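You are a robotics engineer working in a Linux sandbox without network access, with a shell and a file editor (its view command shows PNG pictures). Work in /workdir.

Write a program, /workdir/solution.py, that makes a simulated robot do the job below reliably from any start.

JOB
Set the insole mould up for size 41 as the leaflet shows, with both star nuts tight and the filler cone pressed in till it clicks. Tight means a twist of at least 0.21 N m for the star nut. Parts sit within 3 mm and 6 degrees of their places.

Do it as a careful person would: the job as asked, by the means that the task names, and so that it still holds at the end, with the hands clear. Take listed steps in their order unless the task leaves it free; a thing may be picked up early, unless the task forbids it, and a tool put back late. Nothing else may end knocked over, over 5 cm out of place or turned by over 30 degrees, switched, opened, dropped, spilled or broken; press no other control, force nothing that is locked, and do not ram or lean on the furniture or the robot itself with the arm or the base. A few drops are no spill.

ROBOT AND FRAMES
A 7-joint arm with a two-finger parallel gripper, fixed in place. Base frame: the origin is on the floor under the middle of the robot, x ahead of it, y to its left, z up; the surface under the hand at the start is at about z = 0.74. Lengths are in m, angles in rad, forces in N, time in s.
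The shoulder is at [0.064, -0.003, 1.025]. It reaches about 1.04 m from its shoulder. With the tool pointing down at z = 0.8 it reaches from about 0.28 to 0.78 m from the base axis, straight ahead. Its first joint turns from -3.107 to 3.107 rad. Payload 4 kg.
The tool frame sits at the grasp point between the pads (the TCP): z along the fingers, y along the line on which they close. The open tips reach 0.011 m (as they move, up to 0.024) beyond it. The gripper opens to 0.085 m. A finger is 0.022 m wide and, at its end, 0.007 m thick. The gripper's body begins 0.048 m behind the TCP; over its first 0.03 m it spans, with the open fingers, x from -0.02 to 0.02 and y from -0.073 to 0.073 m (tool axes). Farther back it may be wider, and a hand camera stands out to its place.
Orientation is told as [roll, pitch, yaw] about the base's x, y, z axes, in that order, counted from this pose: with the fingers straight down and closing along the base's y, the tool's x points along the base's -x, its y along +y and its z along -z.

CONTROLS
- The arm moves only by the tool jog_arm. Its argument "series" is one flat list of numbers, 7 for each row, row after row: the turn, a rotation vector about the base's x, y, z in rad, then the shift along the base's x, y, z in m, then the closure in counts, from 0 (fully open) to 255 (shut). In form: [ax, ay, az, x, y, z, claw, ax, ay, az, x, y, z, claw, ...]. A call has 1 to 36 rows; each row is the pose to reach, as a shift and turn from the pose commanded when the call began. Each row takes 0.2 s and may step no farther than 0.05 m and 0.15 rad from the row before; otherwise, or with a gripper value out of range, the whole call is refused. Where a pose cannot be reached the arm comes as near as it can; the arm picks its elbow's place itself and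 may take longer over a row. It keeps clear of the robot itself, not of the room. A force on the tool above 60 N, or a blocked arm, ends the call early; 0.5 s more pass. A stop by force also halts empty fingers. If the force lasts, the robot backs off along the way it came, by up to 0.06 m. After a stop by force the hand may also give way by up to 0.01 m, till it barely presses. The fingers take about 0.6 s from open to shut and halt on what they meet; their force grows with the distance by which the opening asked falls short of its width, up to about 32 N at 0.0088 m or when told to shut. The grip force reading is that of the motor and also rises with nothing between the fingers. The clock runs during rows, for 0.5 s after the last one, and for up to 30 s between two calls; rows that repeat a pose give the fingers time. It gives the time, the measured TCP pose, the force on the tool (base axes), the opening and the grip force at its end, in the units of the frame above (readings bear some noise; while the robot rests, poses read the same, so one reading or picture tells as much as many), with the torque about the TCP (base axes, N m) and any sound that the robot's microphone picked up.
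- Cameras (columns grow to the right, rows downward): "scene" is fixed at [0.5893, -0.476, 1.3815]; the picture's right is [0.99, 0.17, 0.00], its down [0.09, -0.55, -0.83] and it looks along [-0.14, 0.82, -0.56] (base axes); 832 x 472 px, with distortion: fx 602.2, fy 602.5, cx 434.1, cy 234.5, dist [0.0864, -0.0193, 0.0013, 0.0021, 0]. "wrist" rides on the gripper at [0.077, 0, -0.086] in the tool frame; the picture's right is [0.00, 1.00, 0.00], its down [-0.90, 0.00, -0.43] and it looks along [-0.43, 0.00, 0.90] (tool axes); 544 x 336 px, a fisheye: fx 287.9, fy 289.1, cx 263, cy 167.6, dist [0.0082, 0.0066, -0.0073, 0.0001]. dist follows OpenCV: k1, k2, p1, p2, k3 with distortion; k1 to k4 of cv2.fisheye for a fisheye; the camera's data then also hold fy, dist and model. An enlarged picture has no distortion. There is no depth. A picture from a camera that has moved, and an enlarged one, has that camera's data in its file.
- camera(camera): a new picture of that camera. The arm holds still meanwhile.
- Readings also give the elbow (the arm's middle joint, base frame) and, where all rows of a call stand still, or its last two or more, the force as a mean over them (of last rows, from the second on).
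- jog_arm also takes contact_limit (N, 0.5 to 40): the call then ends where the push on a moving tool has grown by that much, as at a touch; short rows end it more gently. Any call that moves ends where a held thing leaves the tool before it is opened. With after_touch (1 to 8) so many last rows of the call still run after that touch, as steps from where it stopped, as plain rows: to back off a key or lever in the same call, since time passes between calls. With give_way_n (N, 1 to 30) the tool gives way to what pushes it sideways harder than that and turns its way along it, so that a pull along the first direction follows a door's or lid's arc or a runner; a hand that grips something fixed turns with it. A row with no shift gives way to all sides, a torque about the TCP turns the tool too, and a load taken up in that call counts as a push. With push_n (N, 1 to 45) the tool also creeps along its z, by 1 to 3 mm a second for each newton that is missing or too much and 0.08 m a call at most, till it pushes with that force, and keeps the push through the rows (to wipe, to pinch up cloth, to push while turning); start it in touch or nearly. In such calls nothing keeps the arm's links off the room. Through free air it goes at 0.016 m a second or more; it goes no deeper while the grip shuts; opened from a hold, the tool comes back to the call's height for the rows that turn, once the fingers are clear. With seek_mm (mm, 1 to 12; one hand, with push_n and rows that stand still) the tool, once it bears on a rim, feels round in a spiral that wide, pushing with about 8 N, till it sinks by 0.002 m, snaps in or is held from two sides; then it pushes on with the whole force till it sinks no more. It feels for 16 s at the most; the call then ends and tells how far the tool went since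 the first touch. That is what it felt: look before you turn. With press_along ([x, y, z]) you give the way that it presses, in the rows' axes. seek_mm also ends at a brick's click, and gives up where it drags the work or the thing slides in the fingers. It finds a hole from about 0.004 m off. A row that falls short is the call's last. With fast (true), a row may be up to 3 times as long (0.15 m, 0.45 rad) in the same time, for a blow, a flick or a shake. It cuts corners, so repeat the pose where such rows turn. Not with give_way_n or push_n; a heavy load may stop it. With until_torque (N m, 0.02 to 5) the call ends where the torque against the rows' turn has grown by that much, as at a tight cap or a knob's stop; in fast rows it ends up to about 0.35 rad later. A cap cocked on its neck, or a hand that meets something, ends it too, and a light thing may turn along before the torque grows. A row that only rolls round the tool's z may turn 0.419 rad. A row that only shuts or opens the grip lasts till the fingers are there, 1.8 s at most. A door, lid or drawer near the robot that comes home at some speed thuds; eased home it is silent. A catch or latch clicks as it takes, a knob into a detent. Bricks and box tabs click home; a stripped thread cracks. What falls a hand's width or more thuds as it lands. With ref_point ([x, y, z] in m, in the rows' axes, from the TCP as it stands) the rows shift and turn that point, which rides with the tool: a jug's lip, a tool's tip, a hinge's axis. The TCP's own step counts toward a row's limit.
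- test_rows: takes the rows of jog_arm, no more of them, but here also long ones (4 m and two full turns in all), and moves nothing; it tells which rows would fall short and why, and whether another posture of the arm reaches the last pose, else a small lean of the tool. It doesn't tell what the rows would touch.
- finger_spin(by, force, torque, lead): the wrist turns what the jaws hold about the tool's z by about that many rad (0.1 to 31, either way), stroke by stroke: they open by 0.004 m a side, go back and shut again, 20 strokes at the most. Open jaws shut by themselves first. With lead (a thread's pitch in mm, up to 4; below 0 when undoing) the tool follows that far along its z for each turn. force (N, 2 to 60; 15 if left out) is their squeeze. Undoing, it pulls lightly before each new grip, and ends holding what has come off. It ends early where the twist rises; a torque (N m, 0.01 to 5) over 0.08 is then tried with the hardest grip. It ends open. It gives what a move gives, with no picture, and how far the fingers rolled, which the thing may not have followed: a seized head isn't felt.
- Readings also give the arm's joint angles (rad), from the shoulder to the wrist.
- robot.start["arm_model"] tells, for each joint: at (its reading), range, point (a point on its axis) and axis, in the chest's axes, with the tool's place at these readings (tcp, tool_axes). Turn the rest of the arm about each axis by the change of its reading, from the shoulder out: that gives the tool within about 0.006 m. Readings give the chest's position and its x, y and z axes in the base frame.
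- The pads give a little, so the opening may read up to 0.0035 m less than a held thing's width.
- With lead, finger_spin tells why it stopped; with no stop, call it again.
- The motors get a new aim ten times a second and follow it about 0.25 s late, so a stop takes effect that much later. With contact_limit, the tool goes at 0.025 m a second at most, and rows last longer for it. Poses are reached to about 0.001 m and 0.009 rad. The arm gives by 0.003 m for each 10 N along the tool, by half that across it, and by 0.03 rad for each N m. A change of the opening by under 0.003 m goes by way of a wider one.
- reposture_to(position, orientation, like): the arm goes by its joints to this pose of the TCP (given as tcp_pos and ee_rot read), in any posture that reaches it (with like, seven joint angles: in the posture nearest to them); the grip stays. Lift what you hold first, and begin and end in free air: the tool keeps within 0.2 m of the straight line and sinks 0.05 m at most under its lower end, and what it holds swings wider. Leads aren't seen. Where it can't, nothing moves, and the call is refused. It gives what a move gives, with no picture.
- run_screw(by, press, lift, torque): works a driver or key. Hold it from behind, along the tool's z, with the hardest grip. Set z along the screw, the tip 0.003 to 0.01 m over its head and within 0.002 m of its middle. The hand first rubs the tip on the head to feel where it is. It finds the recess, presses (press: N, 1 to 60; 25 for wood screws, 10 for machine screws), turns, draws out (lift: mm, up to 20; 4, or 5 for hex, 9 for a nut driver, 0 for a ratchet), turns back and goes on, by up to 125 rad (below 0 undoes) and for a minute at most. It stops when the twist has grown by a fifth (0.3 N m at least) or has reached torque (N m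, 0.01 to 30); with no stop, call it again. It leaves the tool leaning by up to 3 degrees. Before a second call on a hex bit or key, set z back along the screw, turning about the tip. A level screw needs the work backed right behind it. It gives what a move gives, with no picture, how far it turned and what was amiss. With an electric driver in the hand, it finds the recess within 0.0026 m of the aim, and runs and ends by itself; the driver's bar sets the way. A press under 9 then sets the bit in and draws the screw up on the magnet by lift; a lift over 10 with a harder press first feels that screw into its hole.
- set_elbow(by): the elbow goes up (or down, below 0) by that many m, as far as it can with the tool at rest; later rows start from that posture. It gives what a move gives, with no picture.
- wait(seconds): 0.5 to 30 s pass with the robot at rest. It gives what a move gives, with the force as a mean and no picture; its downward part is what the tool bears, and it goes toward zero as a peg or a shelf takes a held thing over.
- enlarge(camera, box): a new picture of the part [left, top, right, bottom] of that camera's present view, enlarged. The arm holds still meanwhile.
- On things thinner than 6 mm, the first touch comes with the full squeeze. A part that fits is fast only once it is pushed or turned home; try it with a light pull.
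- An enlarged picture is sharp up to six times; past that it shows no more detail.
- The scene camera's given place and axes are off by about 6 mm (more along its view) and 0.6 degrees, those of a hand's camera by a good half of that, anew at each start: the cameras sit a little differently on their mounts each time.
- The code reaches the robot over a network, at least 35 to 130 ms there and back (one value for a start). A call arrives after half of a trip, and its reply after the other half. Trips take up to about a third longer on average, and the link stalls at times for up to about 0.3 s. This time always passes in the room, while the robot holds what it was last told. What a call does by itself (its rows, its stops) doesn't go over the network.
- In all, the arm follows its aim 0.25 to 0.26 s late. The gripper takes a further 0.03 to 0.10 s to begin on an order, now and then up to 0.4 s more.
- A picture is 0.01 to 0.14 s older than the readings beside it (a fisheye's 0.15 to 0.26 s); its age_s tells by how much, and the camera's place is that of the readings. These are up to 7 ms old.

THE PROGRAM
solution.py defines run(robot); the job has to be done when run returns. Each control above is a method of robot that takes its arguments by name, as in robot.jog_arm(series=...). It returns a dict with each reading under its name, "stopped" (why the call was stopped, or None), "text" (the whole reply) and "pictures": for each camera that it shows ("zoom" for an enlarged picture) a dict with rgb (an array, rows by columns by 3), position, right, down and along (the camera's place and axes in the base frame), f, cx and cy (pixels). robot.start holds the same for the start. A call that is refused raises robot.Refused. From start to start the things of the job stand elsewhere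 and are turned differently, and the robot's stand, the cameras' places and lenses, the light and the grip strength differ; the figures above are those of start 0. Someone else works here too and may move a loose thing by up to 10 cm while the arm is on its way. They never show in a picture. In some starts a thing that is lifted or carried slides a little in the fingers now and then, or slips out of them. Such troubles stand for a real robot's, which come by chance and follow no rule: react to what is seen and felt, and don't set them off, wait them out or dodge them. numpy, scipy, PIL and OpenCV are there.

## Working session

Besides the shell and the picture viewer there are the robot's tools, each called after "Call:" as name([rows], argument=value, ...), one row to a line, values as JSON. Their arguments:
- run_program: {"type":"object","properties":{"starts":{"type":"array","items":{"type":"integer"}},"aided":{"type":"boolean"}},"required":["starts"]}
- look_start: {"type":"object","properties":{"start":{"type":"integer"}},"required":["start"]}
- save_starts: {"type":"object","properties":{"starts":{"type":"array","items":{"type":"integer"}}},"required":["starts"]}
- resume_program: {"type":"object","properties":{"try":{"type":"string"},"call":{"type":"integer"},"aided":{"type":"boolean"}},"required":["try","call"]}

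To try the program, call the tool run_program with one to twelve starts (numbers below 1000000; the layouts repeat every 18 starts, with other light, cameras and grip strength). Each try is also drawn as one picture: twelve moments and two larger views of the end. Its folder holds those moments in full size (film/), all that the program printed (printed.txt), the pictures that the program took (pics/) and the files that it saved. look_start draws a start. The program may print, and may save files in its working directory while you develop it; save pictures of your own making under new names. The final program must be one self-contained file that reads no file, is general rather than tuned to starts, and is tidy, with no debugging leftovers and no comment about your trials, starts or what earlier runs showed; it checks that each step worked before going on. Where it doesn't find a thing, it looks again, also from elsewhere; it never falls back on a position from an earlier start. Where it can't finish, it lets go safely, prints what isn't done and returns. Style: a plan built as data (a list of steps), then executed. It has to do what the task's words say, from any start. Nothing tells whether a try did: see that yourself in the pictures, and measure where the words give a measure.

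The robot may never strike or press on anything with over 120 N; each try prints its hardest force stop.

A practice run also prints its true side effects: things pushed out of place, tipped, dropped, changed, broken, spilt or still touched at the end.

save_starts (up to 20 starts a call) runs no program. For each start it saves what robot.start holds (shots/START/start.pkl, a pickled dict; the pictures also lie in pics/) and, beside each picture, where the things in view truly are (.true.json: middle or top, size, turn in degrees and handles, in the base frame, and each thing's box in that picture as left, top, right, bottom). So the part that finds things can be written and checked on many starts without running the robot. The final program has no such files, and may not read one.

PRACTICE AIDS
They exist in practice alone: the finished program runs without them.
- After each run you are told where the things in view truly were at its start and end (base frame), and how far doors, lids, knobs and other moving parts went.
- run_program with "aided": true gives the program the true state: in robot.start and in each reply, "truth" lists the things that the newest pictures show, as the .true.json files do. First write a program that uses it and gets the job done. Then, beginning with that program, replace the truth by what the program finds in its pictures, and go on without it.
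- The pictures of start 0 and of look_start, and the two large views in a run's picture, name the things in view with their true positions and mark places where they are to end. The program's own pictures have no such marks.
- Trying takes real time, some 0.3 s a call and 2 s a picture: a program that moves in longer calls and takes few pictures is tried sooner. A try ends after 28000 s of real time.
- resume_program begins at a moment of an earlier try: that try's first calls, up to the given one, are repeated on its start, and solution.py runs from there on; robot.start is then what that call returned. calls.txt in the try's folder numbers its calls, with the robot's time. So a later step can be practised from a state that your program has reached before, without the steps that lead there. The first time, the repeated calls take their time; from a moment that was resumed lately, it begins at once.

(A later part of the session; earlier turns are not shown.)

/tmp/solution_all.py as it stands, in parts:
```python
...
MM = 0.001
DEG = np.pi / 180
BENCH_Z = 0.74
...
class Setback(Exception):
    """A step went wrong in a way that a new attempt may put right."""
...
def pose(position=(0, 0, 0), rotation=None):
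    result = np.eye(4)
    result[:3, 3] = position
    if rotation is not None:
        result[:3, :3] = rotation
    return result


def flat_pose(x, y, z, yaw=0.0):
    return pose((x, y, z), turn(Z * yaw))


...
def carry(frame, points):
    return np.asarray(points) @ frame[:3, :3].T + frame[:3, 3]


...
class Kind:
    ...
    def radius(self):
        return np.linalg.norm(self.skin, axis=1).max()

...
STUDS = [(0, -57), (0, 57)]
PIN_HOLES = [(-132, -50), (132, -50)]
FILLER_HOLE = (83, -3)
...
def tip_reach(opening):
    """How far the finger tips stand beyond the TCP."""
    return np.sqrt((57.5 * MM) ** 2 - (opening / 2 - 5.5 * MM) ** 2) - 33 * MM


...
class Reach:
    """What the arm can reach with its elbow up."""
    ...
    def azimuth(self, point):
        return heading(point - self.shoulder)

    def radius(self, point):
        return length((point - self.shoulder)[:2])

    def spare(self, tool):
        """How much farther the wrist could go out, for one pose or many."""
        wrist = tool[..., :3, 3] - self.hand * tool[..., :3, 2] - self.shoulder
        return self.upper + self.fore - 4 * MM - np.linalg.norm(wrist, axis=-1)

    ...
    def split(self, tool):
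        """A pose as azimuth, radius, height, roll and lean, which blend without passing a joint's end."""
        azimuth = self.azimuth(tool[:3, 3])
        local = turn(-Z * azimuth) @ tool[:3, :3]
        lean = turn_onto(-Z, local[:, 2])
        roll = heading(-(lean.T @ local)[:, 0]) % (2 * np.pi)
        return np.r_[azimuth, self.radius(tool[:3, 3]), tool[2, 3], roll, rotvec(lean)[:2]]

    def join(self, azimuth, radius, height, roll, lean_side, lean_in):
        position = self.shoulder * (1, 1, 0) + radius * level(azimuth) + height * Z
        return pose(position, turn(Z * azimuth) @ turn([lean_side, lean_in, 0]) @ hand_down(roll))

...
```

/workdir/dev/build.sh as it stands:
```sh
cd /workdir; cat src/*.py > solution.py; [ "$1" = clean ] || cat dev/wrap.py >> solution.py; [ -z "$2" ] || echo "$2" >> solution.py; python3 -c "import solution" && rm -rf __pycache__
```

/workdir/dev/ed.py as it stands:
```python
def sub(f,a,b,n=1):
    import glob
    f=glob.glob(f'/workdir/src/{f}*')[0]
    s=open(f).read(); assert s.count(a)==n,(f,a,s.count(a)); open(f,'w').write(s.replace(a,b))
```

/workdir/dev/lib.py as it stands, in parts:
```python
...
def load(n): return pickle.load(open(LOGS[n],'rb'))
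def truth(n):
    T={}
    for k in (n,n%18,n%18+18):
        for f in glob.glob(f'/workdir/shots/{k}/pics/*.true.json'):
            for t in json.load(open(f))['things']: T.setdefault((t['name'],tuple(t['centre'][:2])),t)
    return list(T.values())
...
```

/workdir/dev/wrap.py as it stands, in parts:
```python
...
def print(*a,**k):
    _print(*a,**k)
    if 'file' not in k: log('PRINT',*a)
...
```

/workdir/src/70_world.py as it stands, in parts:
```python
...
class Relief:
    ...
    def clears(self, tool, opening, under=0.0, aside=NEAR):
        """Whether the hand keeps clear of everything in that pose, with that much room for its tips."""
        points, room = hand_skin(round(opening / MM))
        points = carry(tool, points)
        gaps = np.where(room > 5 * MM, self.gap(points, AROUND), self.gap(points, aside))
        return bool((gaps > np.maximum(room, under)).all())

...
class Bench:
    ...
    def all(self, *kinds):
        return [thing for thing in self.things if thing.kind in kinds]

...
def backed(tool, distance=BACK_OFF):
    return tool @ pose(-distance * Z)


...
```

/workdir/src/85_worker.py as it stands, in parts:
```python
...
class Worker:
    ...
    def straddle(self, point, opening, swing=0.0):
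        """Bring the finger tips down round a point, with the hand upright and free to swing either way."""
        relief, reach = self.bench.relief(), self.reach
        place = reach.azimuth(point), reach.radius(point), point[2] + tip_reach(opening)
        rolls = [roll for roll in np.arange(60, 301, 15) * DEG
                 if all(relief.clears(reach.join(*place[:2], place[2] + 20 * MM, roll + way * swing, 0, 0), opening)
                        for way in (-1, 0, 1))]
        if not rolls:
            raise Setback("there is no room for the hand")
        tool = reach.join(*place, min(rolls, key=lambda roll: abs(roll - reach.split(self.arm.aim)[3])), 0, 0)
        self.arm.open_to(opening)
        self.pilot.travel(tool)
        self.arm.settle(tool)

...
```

Call:
run_program(starts=[0,3,8,10,43,61], aided=true)

```text
start 0: the program ran to its end; ended at 238 s after 136 calls; force stops 0; side effects: none; picture: runs/043_start0/film.png
truly, at the start (base frame, m): insole mould middle [0.426, 0.403, 0.767], turned -72.0 degrees; heel core middle [0.686, 0.071, 0.747], turned 23.0 degrees; arch core middle [0.806, 0.274, 0.747], turned 42.0 degrees; gold size plug middle [0.607, 0.083, 0.765], turned -45.0 degrees; ball core middle [0.582, 0.207, 0.765], turned -45.0 degrees; toe core middle [0.706, 0.247, 0.765], turned -152.0 degrees; guide pin middle [0.674, 0.306, 0.767], turned 135.0 degrees; guide pin middle [0.745, 0.235, 0.767], turned 135.0 degrees; clear mould plate middle [0.164, 0.685, 0.783], turned 45.0 degrees; star nut middle [0.179, 0.544, 0.758], turned -87.0 degrees; star nut middle [0.592, 0.476, 0.749], turned -64.0 degrees; filler cone middle [0.805, 0.144, 0.764], turned 7.0 degrees; grey size plug middle [0.564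, 0.126, 0.765], turned -45.0 degrees
truly, at the end (base frame, m): insole mould middle [0.426, 0.403, 0.767], turned -72.0 degrees; heel core middle [0.686, 0.071, 0.747], turned 23.0 degrees; arch core middle [0.806, 0.274, 0.747], turned 42.0 degrees; gold size plug middle [0.607, 0.083, 0.765], turned -45.0 degrees; ball core middle [0.582, 0.207, 0.765], turned -45.0 degrees; toe core middle [0.705, 0.248, 0.765], turned -152.0 degrees; guide pin middle [0.337, 0.512, 0.776], turned 142.0 degrees; guide pin middle [0.42, 0.262, 0.776], turned 138.0 degrees; clear mould plate middle [0.426, 0.402, 0.789], turned -72.0 degrees; star nut middle [0.179, 0.544, 0.758], turned -87.0 degrees; star nut middle [0.592, 0.476, 0.749], turned -64.0 degrees; filler cone middle [0.805, 0.144, 0.764], turned 7.0 degrees; grey size plug middle [0.564, 0.126, 0.765], turned -45.0 degrees; mould parts board middle [0.638, 0.2, 0.749], turned -45.0 degrees; mould leaflet middle [0.655, 0.621, 0.873], turned -45.0 degrees
done: the mould is set up for size 41
t=238 calls=136

start 3: the program ran to its end; ended at 288 s after 162 calls; force stops 0; side effects: none; picture: runs/043_start3/film.png
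truly, at the start (base frame, m): insole mould middle [0.443, 0.536, 0.767], turned 137.0 degrees; heel core middle [0.76, 0.332, 0.765], turned -68.0 degrees; arch core middle [0.34, 0.34, 0.747], turned 153.0 degrees; gold size plug middle [0.566, 0.194, 0.765], turned -47.0 degrees; ball core middle [0.545, 0.318, 0.765], turned -47.0 degrees; toe core middle [0.293, 0.526, 0.747], turned 130.0 degrees; guide pin middle [0.641, 0.414, 0.767], turned 133.0 degrees; guide pin middle [0.709, 0.341, 0.767], turned 133.0 degrees; clear mould plate middle [0.171, 0.769, 0.783], turned 43.0 degrees; star nut middle [0.225, 0.606, 0.758], turned -109.0 degrees; star nut middle [0.269, 0.661, 0.758], turned 176.0 degrees; filler cone middle [0.75, 0.234, 0.764], turned -117.0 degrees; grey size plug middle [0.525, 0.238, 0.765], turned -47.0 degrees; mould parts board middle [0.602, 0.309, 0.749], turned -47.0 degrees
truly, at the end (base frame, m): insole mould middle [0.443, 0.536, 0.767], turned 137.0 degrees; heel core middle [0.76, 0.332, 0.765], turned -68.0 degrees; arch core middle [0.34, 0.34, 0.747], turned 153.0 degrees; gold size plug middle [0.566, 0.194, 0.765], turned -47.0 degrees; ball core middle [0.545, 0.318, 0.765], turned -47.0 degrees; toe core middle [0.293, 0.526, 0.747], turned 130.0 degrees; guide pin middle [0.574, 0.482, 0.776], turned 137.0 degrees; guide pin middle [0.381, 0.663, 0.776], turned 167.0 degrees; clear mould plate middle [0.444, 0.536, 0.789], turned 137.0 degrees; star nut middle [0.225, 0.606, 0.758], turned -109.0 degrees; star nut middle [0.269, 0.661, 0.758], turned 176.0 degrees; filler cone middle [0.75, 0.234, 0.764], turned -117.0 degrees; mould lid board middle [0.2, 0.738, 0.751], turned -47.0 degrees; mould leaflet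 middle [0.587, 0.774, 0.873], turned -51.0 degrees; mould parts board middle [0.602, 0.309, 0.749], turned -47.0 degrees
setback: the hand met something on its way
setback: the hand met something on its way
setback: the hand met something on its way
setback: the hand met something on its way
setback: the hand met something on its way
setback: the hand met something on its way
not done: see that the second guide pin is still down
t=288 calls=162

start 8: the program ran to its end; ended at 291 s after 155 calls; force stops 0; side effects: none; picture: runs/043_start8/film.png
truly, at the start (base frame, m): insole mould middle [0.517, 0.353, 0.767], turned -24.0 degrees; heel core middle [0.775, 0.002, 0.747], turned 137.0 degrees; arch core middle [0.5, 0.01, 0.747], turned 143.0 degrees; gold size plug middle [0.642, -0.023, 0.765], turned -45.0 degrees; ball core middle [0.617, 0.101, 0.765], turned -45.0 degrees; toe core middle [0.617, -0.086, 0.747], turned -49.0 degrees; guide pin middle [0.709, 0.2, 0.767], turned 135.0 degrees; guide pin middle [0.78, 0.129, 0.767], turned 135.0 degrees; clear mould plate middle [0.199, 0.575, 0.783], turned 45.0 degrees; star nut middle [0.412, 0.213, 0.749], turned 116.0 degrees; star nut middle [0.319, 0.541, 0.758], turned -127.0 degrees; filler cone middle [0.432, 0.128, 0.764], turned 151.0 degrees; mould lid board middle [0.228, 0.546, 0.751], turned -45.0 degrees; mould leaflet middle [0.703, 0.516, 0.873], turned -42.0 degrees
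truly, at the end (base frame, m): insole mould middle [0.517, 0.353, 0.767], turned -24.0 degrees; heel core middle [0.775, 0.002, 0.747], turned 137.0 degrees; arch core middle [0.5, 0.01, 0.747], turned 143.0 degrees; gold size plug middle [0.642, -0.023, 0.765], turned -45.0 degrees; ball core middle [0.617, 0.101, 0.765], turned -45.0 degrees; toe core middle [0.617, -0.086, 0.747], turned -49.0 degrees; guide pin middle [0.376, 0.361, 0.776], turned -171.0 degrees; guide pin middle [0.617, 0.254, 0.776], turned -170.0 degrees; clear mould plate middle [0.516, 0.354, 0.789], turned -24.0 degrees; star nut middle [0.412, 0.213, 0.749], turned 116.0 degrees; star nut middle [0.319, 0.541, 0.758], turned -127.0 degrees; filler cone middle [0.432, 0.128, 0.764], turned 151.0 degrees; mould parts board middle [0.674, 0.094, 0.749], turned -45.0 degrees; grey size plug middle [0.6, 0.02, 0.765], turned -45.0 degrees; mould leaflet middle [0.703, 0.516, 0.873], turned -42.0 degrees
done: the mould is set up for size 41
t=291 calls=155

start 10: the program ran to its end; ended at 241 s after 130 calls; force stops 0; side effects: none; picture: runs/043_start10/film.png
truly, at the start (base frame, m): insole mould middle [0.457, 0.441, 0.767], turned -44.0 degrees; heel core middle [0.775, 0.143, 0.747], turned -136.0 degrees; arch core middle [0.655, 0.429, 0.747], turned -72.0 degrees; gold size plug middle [0.594, 0.071, 0.765], turned -43.0 degrees; ball core middle [0.566, 0.194, 0.765], turned -43.0 degrees; toe core middle [0.709, 0.156, 0.765], turned 176.0 degrees; guide pin middle [0.654, 0.296, 0.767], turned 137.0 degrees; guide pin middle [0.727, 0.227, 0.767], turned 137.0 degrees; clear mould plate middle [0.145, 0.726, 0.769], turned 119.0 degrees;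 star nut middle [0.305, 0.4, 0.749], turned 43.0 degrees; star nut middle [0.242, 0.512, 0.758], turned -51.0 degrees; filler cone middle [0.361, 0.276, 0.764], turned 177.0 degrees; mould lid board middle [0.215, 0.629, 0.751], turned -41.0 degrees
truly, at the end (base frame, m): insole mould middle [0.457, 0.441, 0.767], turned -44.0 degrees; heel core middle [0.775, 0.143, 0.747], turned -136.0 degrees; arch core middle [0.655, 0.429, 0.747], turned -72.0 degrees; gold size plug middle [0.594, 0.071, 0.765], turned -43.0 degrees; ball core middle [0.566, 0.194, 0.765], turned -43.0 degrees; toe core middle [0.709, 0.156, 0.765], turned 176.0 degrees; guide pin middle [0.327, 0.496, 0.776], turned 137.0 degrees; guide pin middle [0.517, 0.314, 0.776], turned 142.0 degrees; clear mould plate middle [0.456, 0.441, 0.789], turned -44.0 degrees; star nut middle [0.305, 0.4, 0.749], turned 43.0 degrees; star nut middle [0.242, 0.512, 0.758], turned -51.0 degrees; filler cone middle [0.361, 0.276, 0.764], turned 177.0 degrees; mould parts board middle [0.622, 0.188, 0.749], turned -43.0 degrees; grey size plug middle [0.55, 0.112, 0.765], turned -43.0 degrees; mould leaflet middle [0.676, 0.619, 0.873], turned -40.0 degrees
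done: the mould is set up for size 41
t=241 calls=130

start 43: the program ran to its end; ended at 287 s after 141 calls; force stops 0; side effects: none; picture: runs/043_start43/film.png
truly, at the start (base frame, m): insole mould middle [0.462, 0.433, 0.767], turned -45.0 degrees; heel core middle [0.353, 0.231, 0.747], turned 59.0 degrees; arch core middle [0.496, 0.261, 0.747], turned 136.0 degrees; gold size plug middle [0.594, 0.078, 0.765], turned -46.0 degrees; ball core middle [0.572, 0.202, 0.765], turned -46.0 degrees; toe core middle [0.424, 0.3, 0.747], turned 173.0 degrees; guide pin middle [0.667, 0.299, 0.767], turned 134.0 degrees; guide pin middle [0.736, 0.227, 0.767], turned 134.0 degrees; clear mould plate middle [0.149, 0.729, 0.769], turned 126.0 degrees; star nut middle [0.364, 0.334, 0.749], turned -76.0 degrees; star nut middle [0.494, 0.574, 0.749], turned 17.0 degrees; filler cone middle [0.687, 0.018, 0.764], turned 128.0 degrees; grey size plug middle [0.553, 0.122, 0.765], turned -46.0 degrees; mould parts board middle [0.629, 0.194, 0.749], turned -46.0 degrees
truly, at the end (base frame, m): insole mould middle [0.462, 0.433, 0.767], turned -45.0 degrees; heel core middle [0.353, 0.231, 0.747], turned 59.0 degrees; arch core middle [0.496, 0.261, 0.747], turned 136.0 degrees; gold size plug middle [0.594, 0.078, 0.765], turned -46.0 degrees; ball core middle [0.572, 0.202, 0.765], turned -46.0 degrees; toe core middle [0.424, 0.3, 0.747], turned 173.0 degrees; guide pin middle [0.333, 0.492, 0.776], turned 133.0 degrees; guide pin middle [0.52, 0.305, 0.776], turned 126.0 degrees; clear mould plate middle [0.461, 0.433, 0.789], turned -45.0 degrees; star nut middle [0.364, 0.334, 0.749], turned -76.0 degrees; star nut middle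 [0.494, 0.574, 0.749], turned 17.0 degrees; filler cone middle [0.687, 0.018, 0.764], turned 128.0 degrees; mould parts board middle [0.629, 0.194, 0.749], turned -46.0 degrees; grey size plug middle [0.553, 0.122, 0.765], turned -46.0 degrees; mould leaflet middle [0.623, 0.648, 0.873], turned -44.0 degrees
done: the mould is set up for size 41
t=286 calls=141

start 61: the program ran to its end; ended at 249 s after 140 calls; force stops 0; side effects: none; picture: runs/043_start61/film.png
truly, at the start (base frame, m): insole mould middle [0.462, 0.433, 0.767], turned -45.0 degrees; heel core middle [0.353, 0.231, 0.747], turned 60.0 degrees; arch core middle [0.496, 0.261, 0.747], turned 136.0 degrees; gold size plug middle [0.594, 0.078, 0.765], turned -46.0 degrees; ball core middle [0.572, 0.202, 0.765], turned -46.0 degrees; toe core middle [0.424, 0.3, 0.747], turned 173.0 degrees; guide pin middle [0.666, 0.299, 0.767], turned 134.0 degrees; guide pin middle [0.736, 0.227, 0.767], turned 134.0 degrees; clear mould plate middle [0.149, 0.729, 0.769], turned 126.0 degrees; star nut middle [0.364, 0.334, 0.749], turned -76.0 degrees; star nut middle [0.494, 0.574, 0.749], turned 17.0 degrees; filler cone middle [0.687, 0.018, 0.764], turned 128.0 degrees; grey size plug middle [0.553, 0.122, 0.765], turned -46.0 degrees; mould parts board middle [0.629, 0.194, 0.749], turned -46.0 degrees
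truly, at the end (base frame, m): insole mould middle [0.462, 0.433, 0.767], turned -45.0 degrees; heel core middle [0.353, 0.231, 0.747], turned 60.0 degrees; arch core middle [0.496, 0.261, 0.747], turned 136.0 degrees; gold size plug middle [0.594, 0.078, 0.765], turned -46.0 degrees; ball core middle [0.572, 0.202, 0.765], turned -46.0 degrees; toe core middle [0.424, 0.3, 0.747], turned 173.0 degrees; guide pin middle [0.333, 0.492, 0.777], turned 129.0 degrees; guide pin middle [0.519, 0.305, 0.776], turned 130.0 degrees; clear mould plate middle [0.461, 0.434, 0.789], turned -45.0 degrees; star nut middle [0.364, 0.334, 0.749], turned -76.0 degrees; star nut middle [0.494, 0.574, 0.749], turned 17.0 degrees; filler cone middle [0.687, 0.018, 0.764], turned 128.0 degrees; mould parts board middle [0.629, 0.194, 0.749], turned -46.0 degrees; grey size plug middle [0.553, 0.122, 0.765], turned -46.0 degrees; mould leaflet middle [0.623, 0.648, 0.873], turned -44.0 degrees
done: the mould is set up for size 41
t=249 calls=140
```

```bash
cd /workdir; python3 dev/u4.py 'runs/043*'; grep -A12 "push_home" runs/043_start0/trace.txt | cut -c1-220 | head -20; echo; sed -n '/push_home/,$p' runs/043_start3/trace.txt | cut -c1-240 | head -30
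```

```text
043_start0 n3 loc   0.4   0.3   0.0 | conf   1.0   0.0   0.0 | grip  -2.2   0.1   4.5 | mould  -0.5  -0.3 -27.0 dx1.7 [1, 1]
043_start10 n3 loc   0.4  -0.6   0.0 | conf   0.3  -0.7   0.0 | grip   0.6  -0.8  -0.2 | mould  -0.4  -0.7 -27.0 dx-0.2 [0]
043_start3 n3 loc   0.6   0.4  -0.4 | conf   1.5  -0.0  -0.4 | grip   0.9  -0.1   0.5 | mould  -0.4   0.1 -27.0 dx-0.9 [29, 29, 0]
043_start43 n3 loc   0.3  -0.5   0.0 | conf   0.0  -0.6   0.0 | grip   0.4  -0.2  -0.2 | mould  -0.8   0.0 -27.0 dx0.1 [0]
043_start61 n3 loc   0.2  -0.5   0.0 | conf   0.0  -0.6   0.0 | grip   1.2   0.1   0.0 | mould  -1.0  -0.1 -27.0 dx-0.6 [29, 28, 27, 27, 20, 8, 7, 0]
043_start8 n3 loc  -0.0   0.8   0.5 | conf  -0.3   0.7   0.5 | grip   0.8  -0.2   3.3 | mould   0.1  -0.1 -27.0 dx0.2 [3, 3, 3, 3, 3, 3, 3, 3, 3, 3, 2, 2, 2, 2, 2]
rms [ 0.38  0.54  0.26  0.75  0.56  0.26  1.17  0.35  2.29  0.62  0.33 27.  ]
mean [ 3.20e-01 -1.00e-02  2.00e-02  4.20e-01 -2.20e-01  2.00e-02  2.90e-01
 -1.80e-01  1.32e+00 -5.10e-01 -1.90e-01 -2.70e+01]
 206 #118 push_home guide pin
 206 #118  straddle [336.9 512.7 819. ] 0
 215 #125   settle 4 [-0.2  0.6 -1. ] [-1.1  1.7  2.7] w0.0
 220 #126  * jog_arm {'contact_limit': 2} stopped in row 19: the force on the tool changed by as much as was asked; the commanded po  [335.6 514.2 822.9] F [0.3, 0.3, -0.5] w0.0
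 222 #127 push_home guide pin
 222 #127  straddle [420.1 262.2 819. ] 0
 230 #133   settle 4 [ 0.6 -0.4 -0.6] [ 0.2 -2.   2.1] w0.0
 235 #134  * jog_arm {'contact_limit': 2} stopped in row 20: the force on the tool changed by as much as was asked; the commanded po  [420.2 262.  822.7] F [-0.3, -0.2, -0.3] w0.0
 237 #135 PRINT done: the mould is set up for size 41

 234 #127 push_home guide pin
 234 #127  straddle [573.3 482.9 819. ] 0
 238 #130   settle 0 [ 0.3  0.4 -0.2] [-0.6  3.6  8.3] w0.0
 242 #131  * jog_arm {'contact_limit': 2} stopped in row 20: the force on the tool changed by as much as was asked; the commanded po  [573.  483.2 822.8] F [-1.0, -0.6, 0.6] w0.0
 244 #132 push_home guide pin
 244 #132  straddle [380.2 663.7 819. ] 0
 248 #134   * jog_arm {'contact_limit': 6} None out of reach, approached as far as the arm can: row 3 (row 3: joint 4 at its end (1 is at the shoulder); short by 0.01 m and 0.0 rad) [377.  654.5 842.9] F [-0.5, 0.2, -0.7] w0.0
 248 #134 PRINT setback: the hand met something on its way
 248 #134 free_hand
 248 #134  let_go
 252 #136 push_home guide pin
 252 #136  straddle [380.2 663.7 819. ] 0
 256 #139   * jog_arm {'contact_limit': 6} None out of reach, approached as far as the arm can: row 3 (row 3: joint 4 at its end (1 is at the shoulder); short by 0.01 m and 0.0 rad) [375.1 654.5 843. ] F [-1.0, 0.0, -0.9] w0.0
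 256 #139 PRINT setback: the hand met something on its way
 256 #139 free_hand
 256 #139  let_go
 258 #141 push_home guide pin
 258 #141  straddle [380.2 663.7 819. ] 0
 263 #144   * jog_arm {'contact_limit': 6} None out of reach, approached as far as the arm can: row 3 (row 3: joint 4 at its end (1 is at the shoulder); short by 0.011 m and 0.0 rad) [376.7 654.2 843.4] F [-0.1, 0.5, 0.2] w0.0
 263 #144 PRINT setback: the hand met something on its way
 263 #144 free_hand
 263 #144  let_go
 266 #146 push_home guide pin
 266 #146  straddle [380.2 663.7 819. ] 0
 270 #149   * jog_arm {'contact_limit': 6} None out of reach, approached as far as the arm can: row 3 (row 3: joint 4 at its end (1 is at the shoulder); short by 0.01 m and 0.0 rad) [375.5 654.1 843.1] F [-0.6, 0.1, -0.1] w0.0
 270 #149 PRINT setback: the hand met something on its way
 270 #149 free_hand
 270 #149  let_go
 273 #151 push_home guide pin
 273 #151  straddle [380.2 663.7 819. ] 0
```

View /workdir/runs/043_start3/film.png

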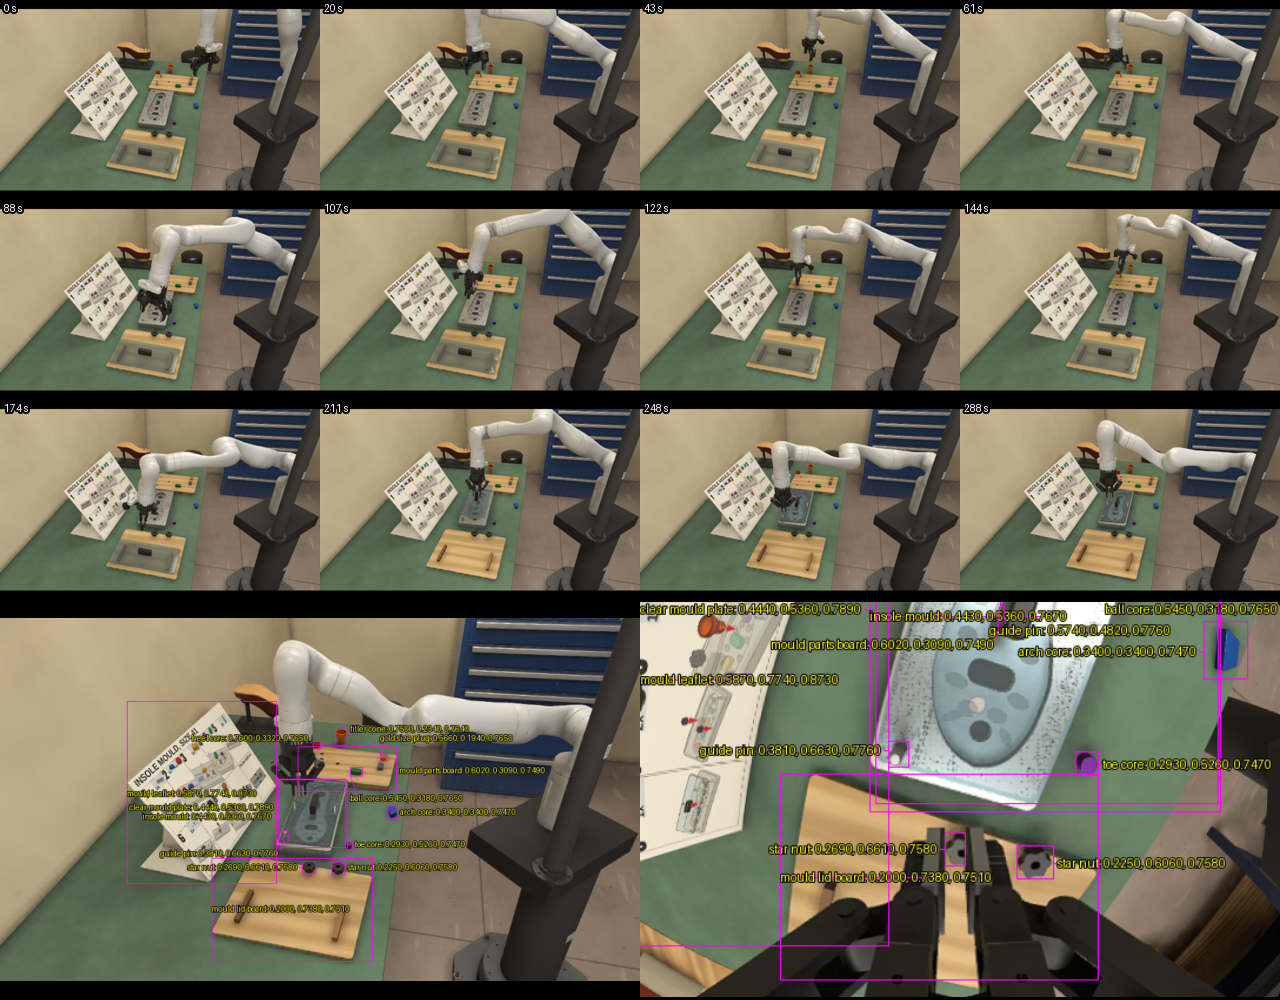

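```bash
cd /workdir; cat > /tmp/e4.py <<'EOF'
exec(open('/workdir/dev/ed.py').read())
sub('85','''        """Bring the finger tips down round a point, with the hand upright and free to swing either way."""
        relief, reach = self.bench.relief(), self.reach
        place = reach.azimuth(point), reach.radius(point), point[2] + tip_reach(opening)
        rolls = [roll for roll in np.arange(60, 301, 15) * DEG
                 if all(relief.clears(reach.join(*place[:2], place[2] + 20 * MM, roll + way * swing, 0, 0), opening)
                        for way in (-1, 0, 1))]
        if not rolls:
            raise Setback("there is no room for the hand")
        tool = reach.join(*place, min(rolls, key=lambda roll: abs(roll - reach.split(self.arm.aim)[3])), 0, 0)
''','''        """Bring the finger tips down round a point, the hand as upright as it can be and free to swing either way."""
        relief, reach = self.bench.relief(), self.reach

        def hand(roll, lean, rise=0.0):
            rotation = reach.join(reach.azimuth(point), 0, 0, roll, 0, -lean)[:3, :3]
            return backed(pose(point + rise * Z, rotation), tip_reach(opening))

        lean = next((lean for lean in np.arange(0, 40) * DEG if reach.spare(hand(0, lean)) > 0), 40 * DEG)
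        rolls = [roll for roll in np.arange(60, 301, 15) * DEG
                 if all(relief.clears(hand(roll + way * swing, lean, 20 * MM), opening) for way in (-1, 0, 1))]
        if not rolls:
            raise Setback("there is no room for the hand")
        tool = hand(min(rolls, key=lambda roll: abs(roll - reach.split(self.arm.aim)[3])), lean)
''')
EOF
python3 /tmp/e4.py; cat > dev/u9.py <<'EOF'
exec(open('/workdir/dev/lib.py').read())
for n in list(range(18))+list(range(100,142)):
    S=pickle.load(open(f'/workdir/shots/{n}/start.pkl','rb')); r=Reach(S)
    t=[t for t in truth(n) if 'insole' in t['name']]
    if not t: continue
    M=flat_pose(*t[0]['centre'][:2],BENCH_Z,t[0]['yaw']*DEG)
    def sp(spot,z,op):
        p=carry(M,np.array([*spot,z])*MM); return r.spare(backed(pose(p,r.join(r.azimuth(p),0,0,0,0,0)[:3,:3]),tip_reach(op)))/MM
    o=np.array([sp(s,53.8,.044) for s in STUDS]+[sp(FILLER_HOLE,84.5,.03)]+[sp(s,79,0) for s in PIN_HOLES])
    if o.min()<25: print(n,n%18,o.round(0))
EOF
python3 dev/u9.py; sed -n '/insert clear/,/sits clear/p' runs/043_start61/trace.txt | cut -c1-250 | grep -v "lower (" | sed 's/stopped in row.*commanded//'
```

```text
2 2 [118.   6.  44. 110.  75.]
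3 3 [  9. 121.  41.  15. -16.]
14 14 [139. 167. 226.  13. 255.]
15 15 [151. 160.  71. 273.  19.]
104 14 [139. 167. 226.  13. 255.]
105 15 [152. 160.  71. 273.  20.]
110 2 [118.   6.  44. 110.  75.]
111 3 [  9. 121.  41.  15. -16.]
122 14 [139. 167. 226.  13. 255.]
123 15 [152. 160.  71. 273.  19.]
128 2 [118.   6.  44. 111.  75.]
129 3 [  9. 121.  41.  15. -16.]
140 14 [139. 167. 226.  13. 255.]
141 15 [152. 160.  71. 273.  20.]
 180 #105  insert clear plate
 191 #107   mould_is_in_place
 191 #108    fit mould_is_in_place mould s0.85 d [-0.4  0.3  0. ] [-0.  -0.  -0.1] err[ -0.7   0.7 -27. ] y-45 t0
 191 #108    -> mould_is_in_place True
 191 #108   hover (461.7 433.4 789.0 y-44.9 t0.0) 0.0300 mould(461.7 433.4 740.0 y-44.9 t0.0)
 195 #111    fit measure_grip clear plate s0.45 d [-0.6  0.  -0. ] [-0.  -0.  -0.7] err[ 0.9 -0.8  0. ] y-45 t0
 195 #111    GRIP [-0.  0.  0.] [-0.  -0.  -0.7] err[ 0.4 -0.4 -0.1] y-45 t0
 195 #111    fit hover mould s0.67 d [-0.4  0.2 -0. ] [-0. -0. -0.] err[ -0.8   0.6 -27. ] y-45 t0
 197 #112    settle 1 [-0.6  0.  -0.1] [-0.3  2.5 -1.7] w15.9
 197 #112    -> hover (461.2 433.6 789.0 y-44.9 t0.0)
 197 #112   press (461.2 433.6 789.0 y-44.9 t0.0) 0.0300
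 200 #113     * jog_arm {'contact_limit': 3}  po  [458.6 435.8 840.5] F [-0.2, 0.1, -3.4] w15.9
 200 #113     -> lower 0.0288
 201 #114     * jog_arm {'contact_limit': 3}  pos  [458.5 436.1 839.6] F [-0.5, -0.4, -3.2] w15.9
 201 #114     -> lower 0.0279
 202 #115     * jog_arm {'contact_limit': 3}  pos  [458.2 435.9 838.6] F [-0.1, 0.0, -3.4] w15.9
 202 #115     -> lower 0.0269
 204 #116     * jog_arm {'contact_limit': 3}  pos  [458.7 435.9 838.7] F [-0.6, -0.2, -1.5] w15.9
 204 #116     -> lower 0.0270
 206 #117     * jog_arm {'contact_limit': 3}  pos  [458.2 435.6 831.9] F [0.8, 1.0, -2.8] w15.9
 206 #117     -> lower 0.0202
 206 #117    -> press 0.0202
 208 #118   mould_is_in_place
 208 #119    fit mould_is_in_place mould s0.68 d [-0.3  0.1 -0. ] [-0.  -0.  -0.1] err[ -0.6   0.5 -27. ] y-45 t0
 208 #119    -> mould_is_in_place True
 208 #119   hover (461.7 433.4 789.0 y-44.9 t0.0) 0.0300 mould(461.7 433.4 740.0 y-44.9 t0.0)
 210 #122    fit measure_grip clear plate s0.42 d [-0.8 -0.  -0. ] [-0.  -0.   0.5] err[ 1.2 -0.7 -0.2] y-46 t3
 210 #122    GRIP [0. 0. 0.] [-0.  -0.   0.5] err[ 0.7 -0.1 -0.3] y-46 t3
 210 #122    fit hover mould s0.67 d [-0.   0.3 -0. ] [-0.  0. -0.] err[ -0.4   0.7 -27. ] y-45 t0
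 212 #123    settle 1 [0.3 0.2 0.1] [ 5.7 -0.7  2. ] w15.9
 212 #123    -> hover (461.6 433.7 789.0 y-44.9 t0.0)
 212 #123   press (461.6 433.7 789.0 y-44.9 t0.0) 0.0300
 219 #124     * jog_arm {'contact_limit': 3}  po  [459.5 436.9 819.9] F [0.9, 0.5, -4.4] w15.9
 219 #124     -> lower 0.0082
 220 #125     * jog_arm {'contact_limit': 3}  pos  [459.7 437.1 819. ] F [0.5, -0.1, -2.8] w15.9
 220 #125     -> lower 0.0073
 222 #126     * jog_arm {'contact_limit': 5}  pos  [459.  436.3 811.8] F [0.8, -0.1, -2.0] w15.9
 222 #126     -> lower 0.0001
 222 #126    -> press 0.0001
 222 #126   -> insert (461.3 434.1 789.0 y-44.9 t0.0)
 222 #126  let_go
 225 #129  sits clear plate(461.3 434.1 789.0 y-44.9 t0.0) .
```

```bash
cd /workdir; sh dev/build.sh "" "Dev.draw=False
Finder.take_stock=lambda s,p:None
def seed(w):
    b=w.bench; b.things=[t for t in b.things if t.kind not in (PIN,PLATE)]+[Thing(s.kind,b.mould.frame@s.home,True,s.home) for s in (*PINS,LID)]
PLAN=[PLAN[0],('seed',seed),*PLAN[10:12]]"; sed -n 426,430p runs/042_start0/calls.txt
```

```text
426 696.0 s jog_arm
427 697.8 s jog_arm
428 697.8 s camera
429 699.3 s jog_arm
430 702.8 s jog_arm
```

Call:
resume_program(try="042_start0", call=428, aided=true)

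```text
start 0: the program ran to its end; ended at 792 s after 51 calls; force stops 0; side effects: none; picture: runs/044_start0/film.png
truly, at the start (base frame, m): insole mould middle [0.426, 0.403, 0.767], turned -72.0 degrees; heel core middle [0.686, 0.071, 0.747], turned 23.0 degrees; arch core middle [0.806, 0.274, 0.747], turned 42.0 degrees; gold size plug middle [0.607, 0.083, 0.765], turned -45.0 degrees; ball core middle [0.582, 0.207, 0.765], turned -45.0 degrees; toe core middle [0.706, 0.247, 0.765], turned -152.0 degrees; guide pin middle [0.674, 0.306, 0.767], turned 135.0 degrees; guide pin middle [0.745, 0.235, 0.767], turned 135.0 degrees; clear mould plate middle [0.164, 0.685, 0.783], turned 45.0 degrees; star nut middle [0.179, 0.544, 0.758], turned -87.0 degrees; star nut middle [0.592, 0.476, 0.749], turned -64.0 degrees; filler cone middle [0.805, 0.144, 0.764], turned 7.0 degrees; grey size plug middle [0.564, 0.126, 0.765], turned -45.0 degrees
truly, at the end (base frame, m): insole mould middle [0.426, 0.403, 0.767], turned -72.0 degrees; heel core middle [0.395, 0.494, 0.761], turned 100.0 degrees; arch core middle [0.41, 0.44, 0.761], turned -72.0 degrees; gold size plug middle [0.427, 0.389, 0.761], turned -72.0 degrees; ball core middle [0.445, 0.348, 0.761], turned -72.0 degrees; toe core middle [0.465, 0.307, 0.761], turned -151.0 degrees; guide pin middle [0.337, 0.513, 0.776], turned -37.0 degrees; guide pin middle [0.42, 0.262, 0.776], turned 142.0 degrees; clear mould plate middle [0.426, 0.403, 0.789], turned -72.0 degrees; star nut middle [0.179, 0.544, 0.758], turned -87.0 degrees; star nut middle [0.592, 0.476, 0.749], turned -64.0 degrees; filler cone middle [0.805, 0.144, 0.764], turned 7.0 degrees; grey size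 plug middle [0.564, 0.126, 0.765], turned -45.0 degrees; mould parts board middle [0.639, 0.2, 0.749], turned -45.0 degrees; mould leaflet middle [0.655, 0.621, 0.873], turned -45.0 degrees
setback: the guide pin is not down in its hole
done: the mould is set up for size 41
t=792 calls=51
```

```bash
cd /workdir; sed -n '/push_home/,$p' runs/044_start0/trace.txt | cut -c1-250 | sed 's/stopped in row.*commanded//'; sh dev/build.sh "" "Dev.draw=False
def seed(w):
    s=PINS[1]; t=w.bench.all(PIN); t=[p for p in t if p.seat is None][0]; t.seat=s.home; t.frame=w.bench.mould.frame@s.home
PLAN=[PLAN[0],PLAN[6],('seed',seed),*PLAN[9:12]]"
```

```text
 739 #24 push_home guide pin
 739 #24  straddle [336.7 512.4 819. ] 0
 750 #28   settle 1 [ 0.3  0.2 -0.1] [ 7.1 -3.9 -1.9] w0.0
 752 #29  * jog_arm {'contact_limit': 2}  pos  [336.2 513.  837.1] F [0.5, -0.2, 0.5] w0.0
 754 #30  * jog_arm {'contact_limit': 5}  pos  [337.4 514.4 836.7] F [1.4, 0.1, 0.6] w0.0
 756 #31  * jog_arm {'contact_limit': 10}  pos  [337.3 514.9 836.6] F [-0.8, -0.3, 0.9] w0.0
 758 #32 PRINT setback: the guide pin is not down in its hole
 758 #32 free_hand
 758 #32  let_go
 761 #34 push_home guide pin
 761 #34  straddle [336.7 512.4 819. ] 0
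 767 #39   settle 3 [-0.1 -0.  -0.5] [7.  2.  8.1] w0.4
 770 #40  * jog_arm {'contact_limit': 2}  pos  [336.6 513.6 837. ] F [0.4, 0.7, 0.6] w0.4
 774 #41  * jog_arm {'contact_limit': 5}  po  [335.7 513.2 822.9] F [-1.1, -0.1, 1.0] w0.4
 776 #42 push_home guide pin
 776 #42  straddle [420.2 262.  819. ] 0
 784 #48   settle 4 [ 0.6 -0.6 -0.2] [ 0.  0. -4.] w0.4
 789 #49  * jog_arm {'contact_limit': 2}  po  [420.1 260.8 822.6] F [-0.4, 0.2, -0.2] w0.4
 791 #50 PRINT done: the mould is set up for size 41
```

Call:
run_program(starts=[3,14], aided=true)

```text
start 3: the program ran to its end; ended at 350 s after 180 calls; force stops 0; side effects: none; picture: runs/045_start3/film.png
truly, at the start (base frame, m): insole mould middle [0.443, 0.536, 0.767], turned 137.0 degrees; heel core middle [0.76, 0.332, 0.765], turned -68.0 degrees; arch core middle [0.34, 0.34, 0.747], turned 153.0 degrees; gold size plug middle [0.566, 0.194, 0.765], turned -47.0 degrees; ball core middle [0.545, 0.318, 0.765], turned -47.0 degrees; toe core middle [0.293, 0.526, 0.747], turned 130.0 degrees; guide pin middle [0.641, 0.414, 0.767], turned 133.0 degrees; guide pin middle [0.709, 0.341, 0.767], turned 133.0 degrees; clear mould plate middle [0.171, 0.769, 0.783], turned 43.0 degrees; star nut middle [0.225, 0.606, 0.758], turned -109.0 degrees; star nut middle [0.269, 0.661, 0.758], turned 176.0 degrees; filler cone middle [0.75, 0.234, 0.764], turned -117.0 degrees; grey size plug middle [0.525, 0.238, 0.765], turned -47.0 degrees; mould parts board middle [0.602, 0.309, 0.749], turned -47.0 degrees
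truly, at the end (base frame, m): insole mould middle [0.443, 0.536, 0.767], turned 137.0 degrees; heel core middle [0.76, 0.332, 0.765], turned -68.0 degrees; arch core middle [0.34, 0.34, 0.747], turned 153.0 degrees; gold size plug middle [0.566, 0.194, 0.765], turned -47.0 degrees; ball core middle [0.545, 0.318, 0.765], turned -47.0 degrees; toe core middle [0.293, 0.526, 0.747], turned 130.0 degrees; guide pin middle [0.574, 0.482, 0.776], turned 136.0 degrees; guide pin middle [0.381, 0.663, 0.776], turned 173.0 degrees; clear mould plate middle [0.443, 0.536, 0.789], turned 137.0 degrees; star nut middle [0.225, 0.606, 0.758], turned -109.0 degrees; star nut middle [0.269, 0.661, 0.758], turned 176.0 degrees; filler cone middle [0.75, 0.234, 0.764], turned -117.0 degrees; mould lid board middle [0.2, 0.738, 0.751], turned -47.0 degrees; mould leaflet middle [0.587, 0.774, 0.873], turned -51.0 degrees; mould parts board middle [0.602, 0.309, 0.749], turned -47.0 degrees
setback: the guide pin is not down in its hole
done: the mould is set up for size 41
t=350 calls=180

start 14: the program ran to its end; ended at 378 s after 198 calls; force stops 0; side effects: none; picture: runs/045_start14/film.png
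truly, at the start (base frame, m): insole mould middle [0.364, 0.478, 0.767], turned -137.0 degrees; heel core middle [0.371, 0.221, 0.747], turned -101.0 degrees; arch core middle [0.8, 0.296, 0.747], turned -80.0 degrees; gold size plug middle [0.607, 0.083, 0.765], turned -45.0 degrees; ball core middle [0.582, 0.207, 0.765], turned -45.0 degrees; toe core middle [0.332, 0.29, 0.747], turned -21.0 degrees; guide pin middle [0.674, 0.306, 0.767], turned 135.0 degrees; guide pin middle [0.745, 0.235, 0.767], turned 135.0 degrees; clear mould plate middle [0.188, 0.665, 0.783], turned 45.0 degrees; star nut middle [0.553, 0.419, 0.749], turned -27.0 degrees; star nut middle [0.266, 0.56, 0.758], turned 160.0 degrees; filler cone middle [0.403, 0.324, 0.764], turned 164.0 degrees; grey size plug middle [0.564, 0.126, 0.765], turned -45.0 degrees; mould parts board middle [0.639, 0.2, 0.749], turned -45.0 degrees
truly, at the end (base frame, m): insole mould middle [0.364, 0.478, 0.767], turned -137.0 degrees; heel core middle [0.371, 0.221, 0.747], turned -101.0 degrees; arch core middle [0.8, 0.296, 0.747], turned -80.0 degrees; gold size plug middle [0.607, 0.083, 0.765], turned -45.0 degrees; ball core middle [0.582, 0.207, 0.765], turned -45.0 degrees; toe core middle [0.332, 0.29, 0.747], turned -21.0 degrees; guide pin middle [0.426, 0.606, 0.776], turned 131.0 degrees; guide pin middle [0.233, 0.425, 0.776], turned 144.0 degrees; clear mould plate middle [0.364, 0.479, 0.789], turned -137.0 degrees; star nut middle [0.266, 0.56, 0.758], turned 160.0 degrees; filler cone middle [0.403, 0.324, 0.764], turned 164.0 degrees; mould lid board middle [0.218, 0.635, 0.751], turned -45.0 degrees
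setback: the guide pin is not down in its hole
done: the mould is set up for size 41
t=378 calls=198
```

```bash
cd /workdir; sh dev/build.sh clean; cp -r src src_046; cp solution.py dev/clean_046.py; awk 'length>120{print FILENAME": "FNR}' solution.py; wc solution.py; python3 -m pyflakes solution.py 2>&1 | head; sed -n 1,45p solution.py
```

```text
  2129  13296 105453 solution.py
python3.13: No module named pyflakes
"""Set the insole mould up for size 41, in the order of the leaflet.

The hand camera surveys the bench and is calibrated on the mould. Each part is
then found, gripped, measured in the fingers, put in by feel and checked.
Lengths are in m, angles in rad; poses are 4 x 4 matrices in the base frame.
"""
import contextlib
import itertools
import re
from dataclasses import dataclass, field, replace
from functools import cached_property, lru_cache

import cv2
import numpy as np
from scipy import ndimage
from scipy.optimize import linprog
from scipy.spatial import ConvexHull
from scipy.spatial.transform import Rotation

MM = 0.001
DEG = np.pi / 180
BENCH_Z = 0.74
X, Y, Z = np.eye(3)


class Setback(Exception):
    """A step went wrong in a way that a new attempt may put right."""


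# ---------------------------------------------------------------- geometry

def turn(vector):
    return cv2.Rodrigues(np.array(vector, float))[0]


def rotvec(matrix):
    return Rotation.from_matrix(matrix[:3, :3]).as_rotvec()


def pose(position=(0, 0, 0), rotation=None):
    result = np.eye(4)
    result[:3, 3] = position
    if rotation is not None:
        result[:3, :3] = rotation
    return result
```

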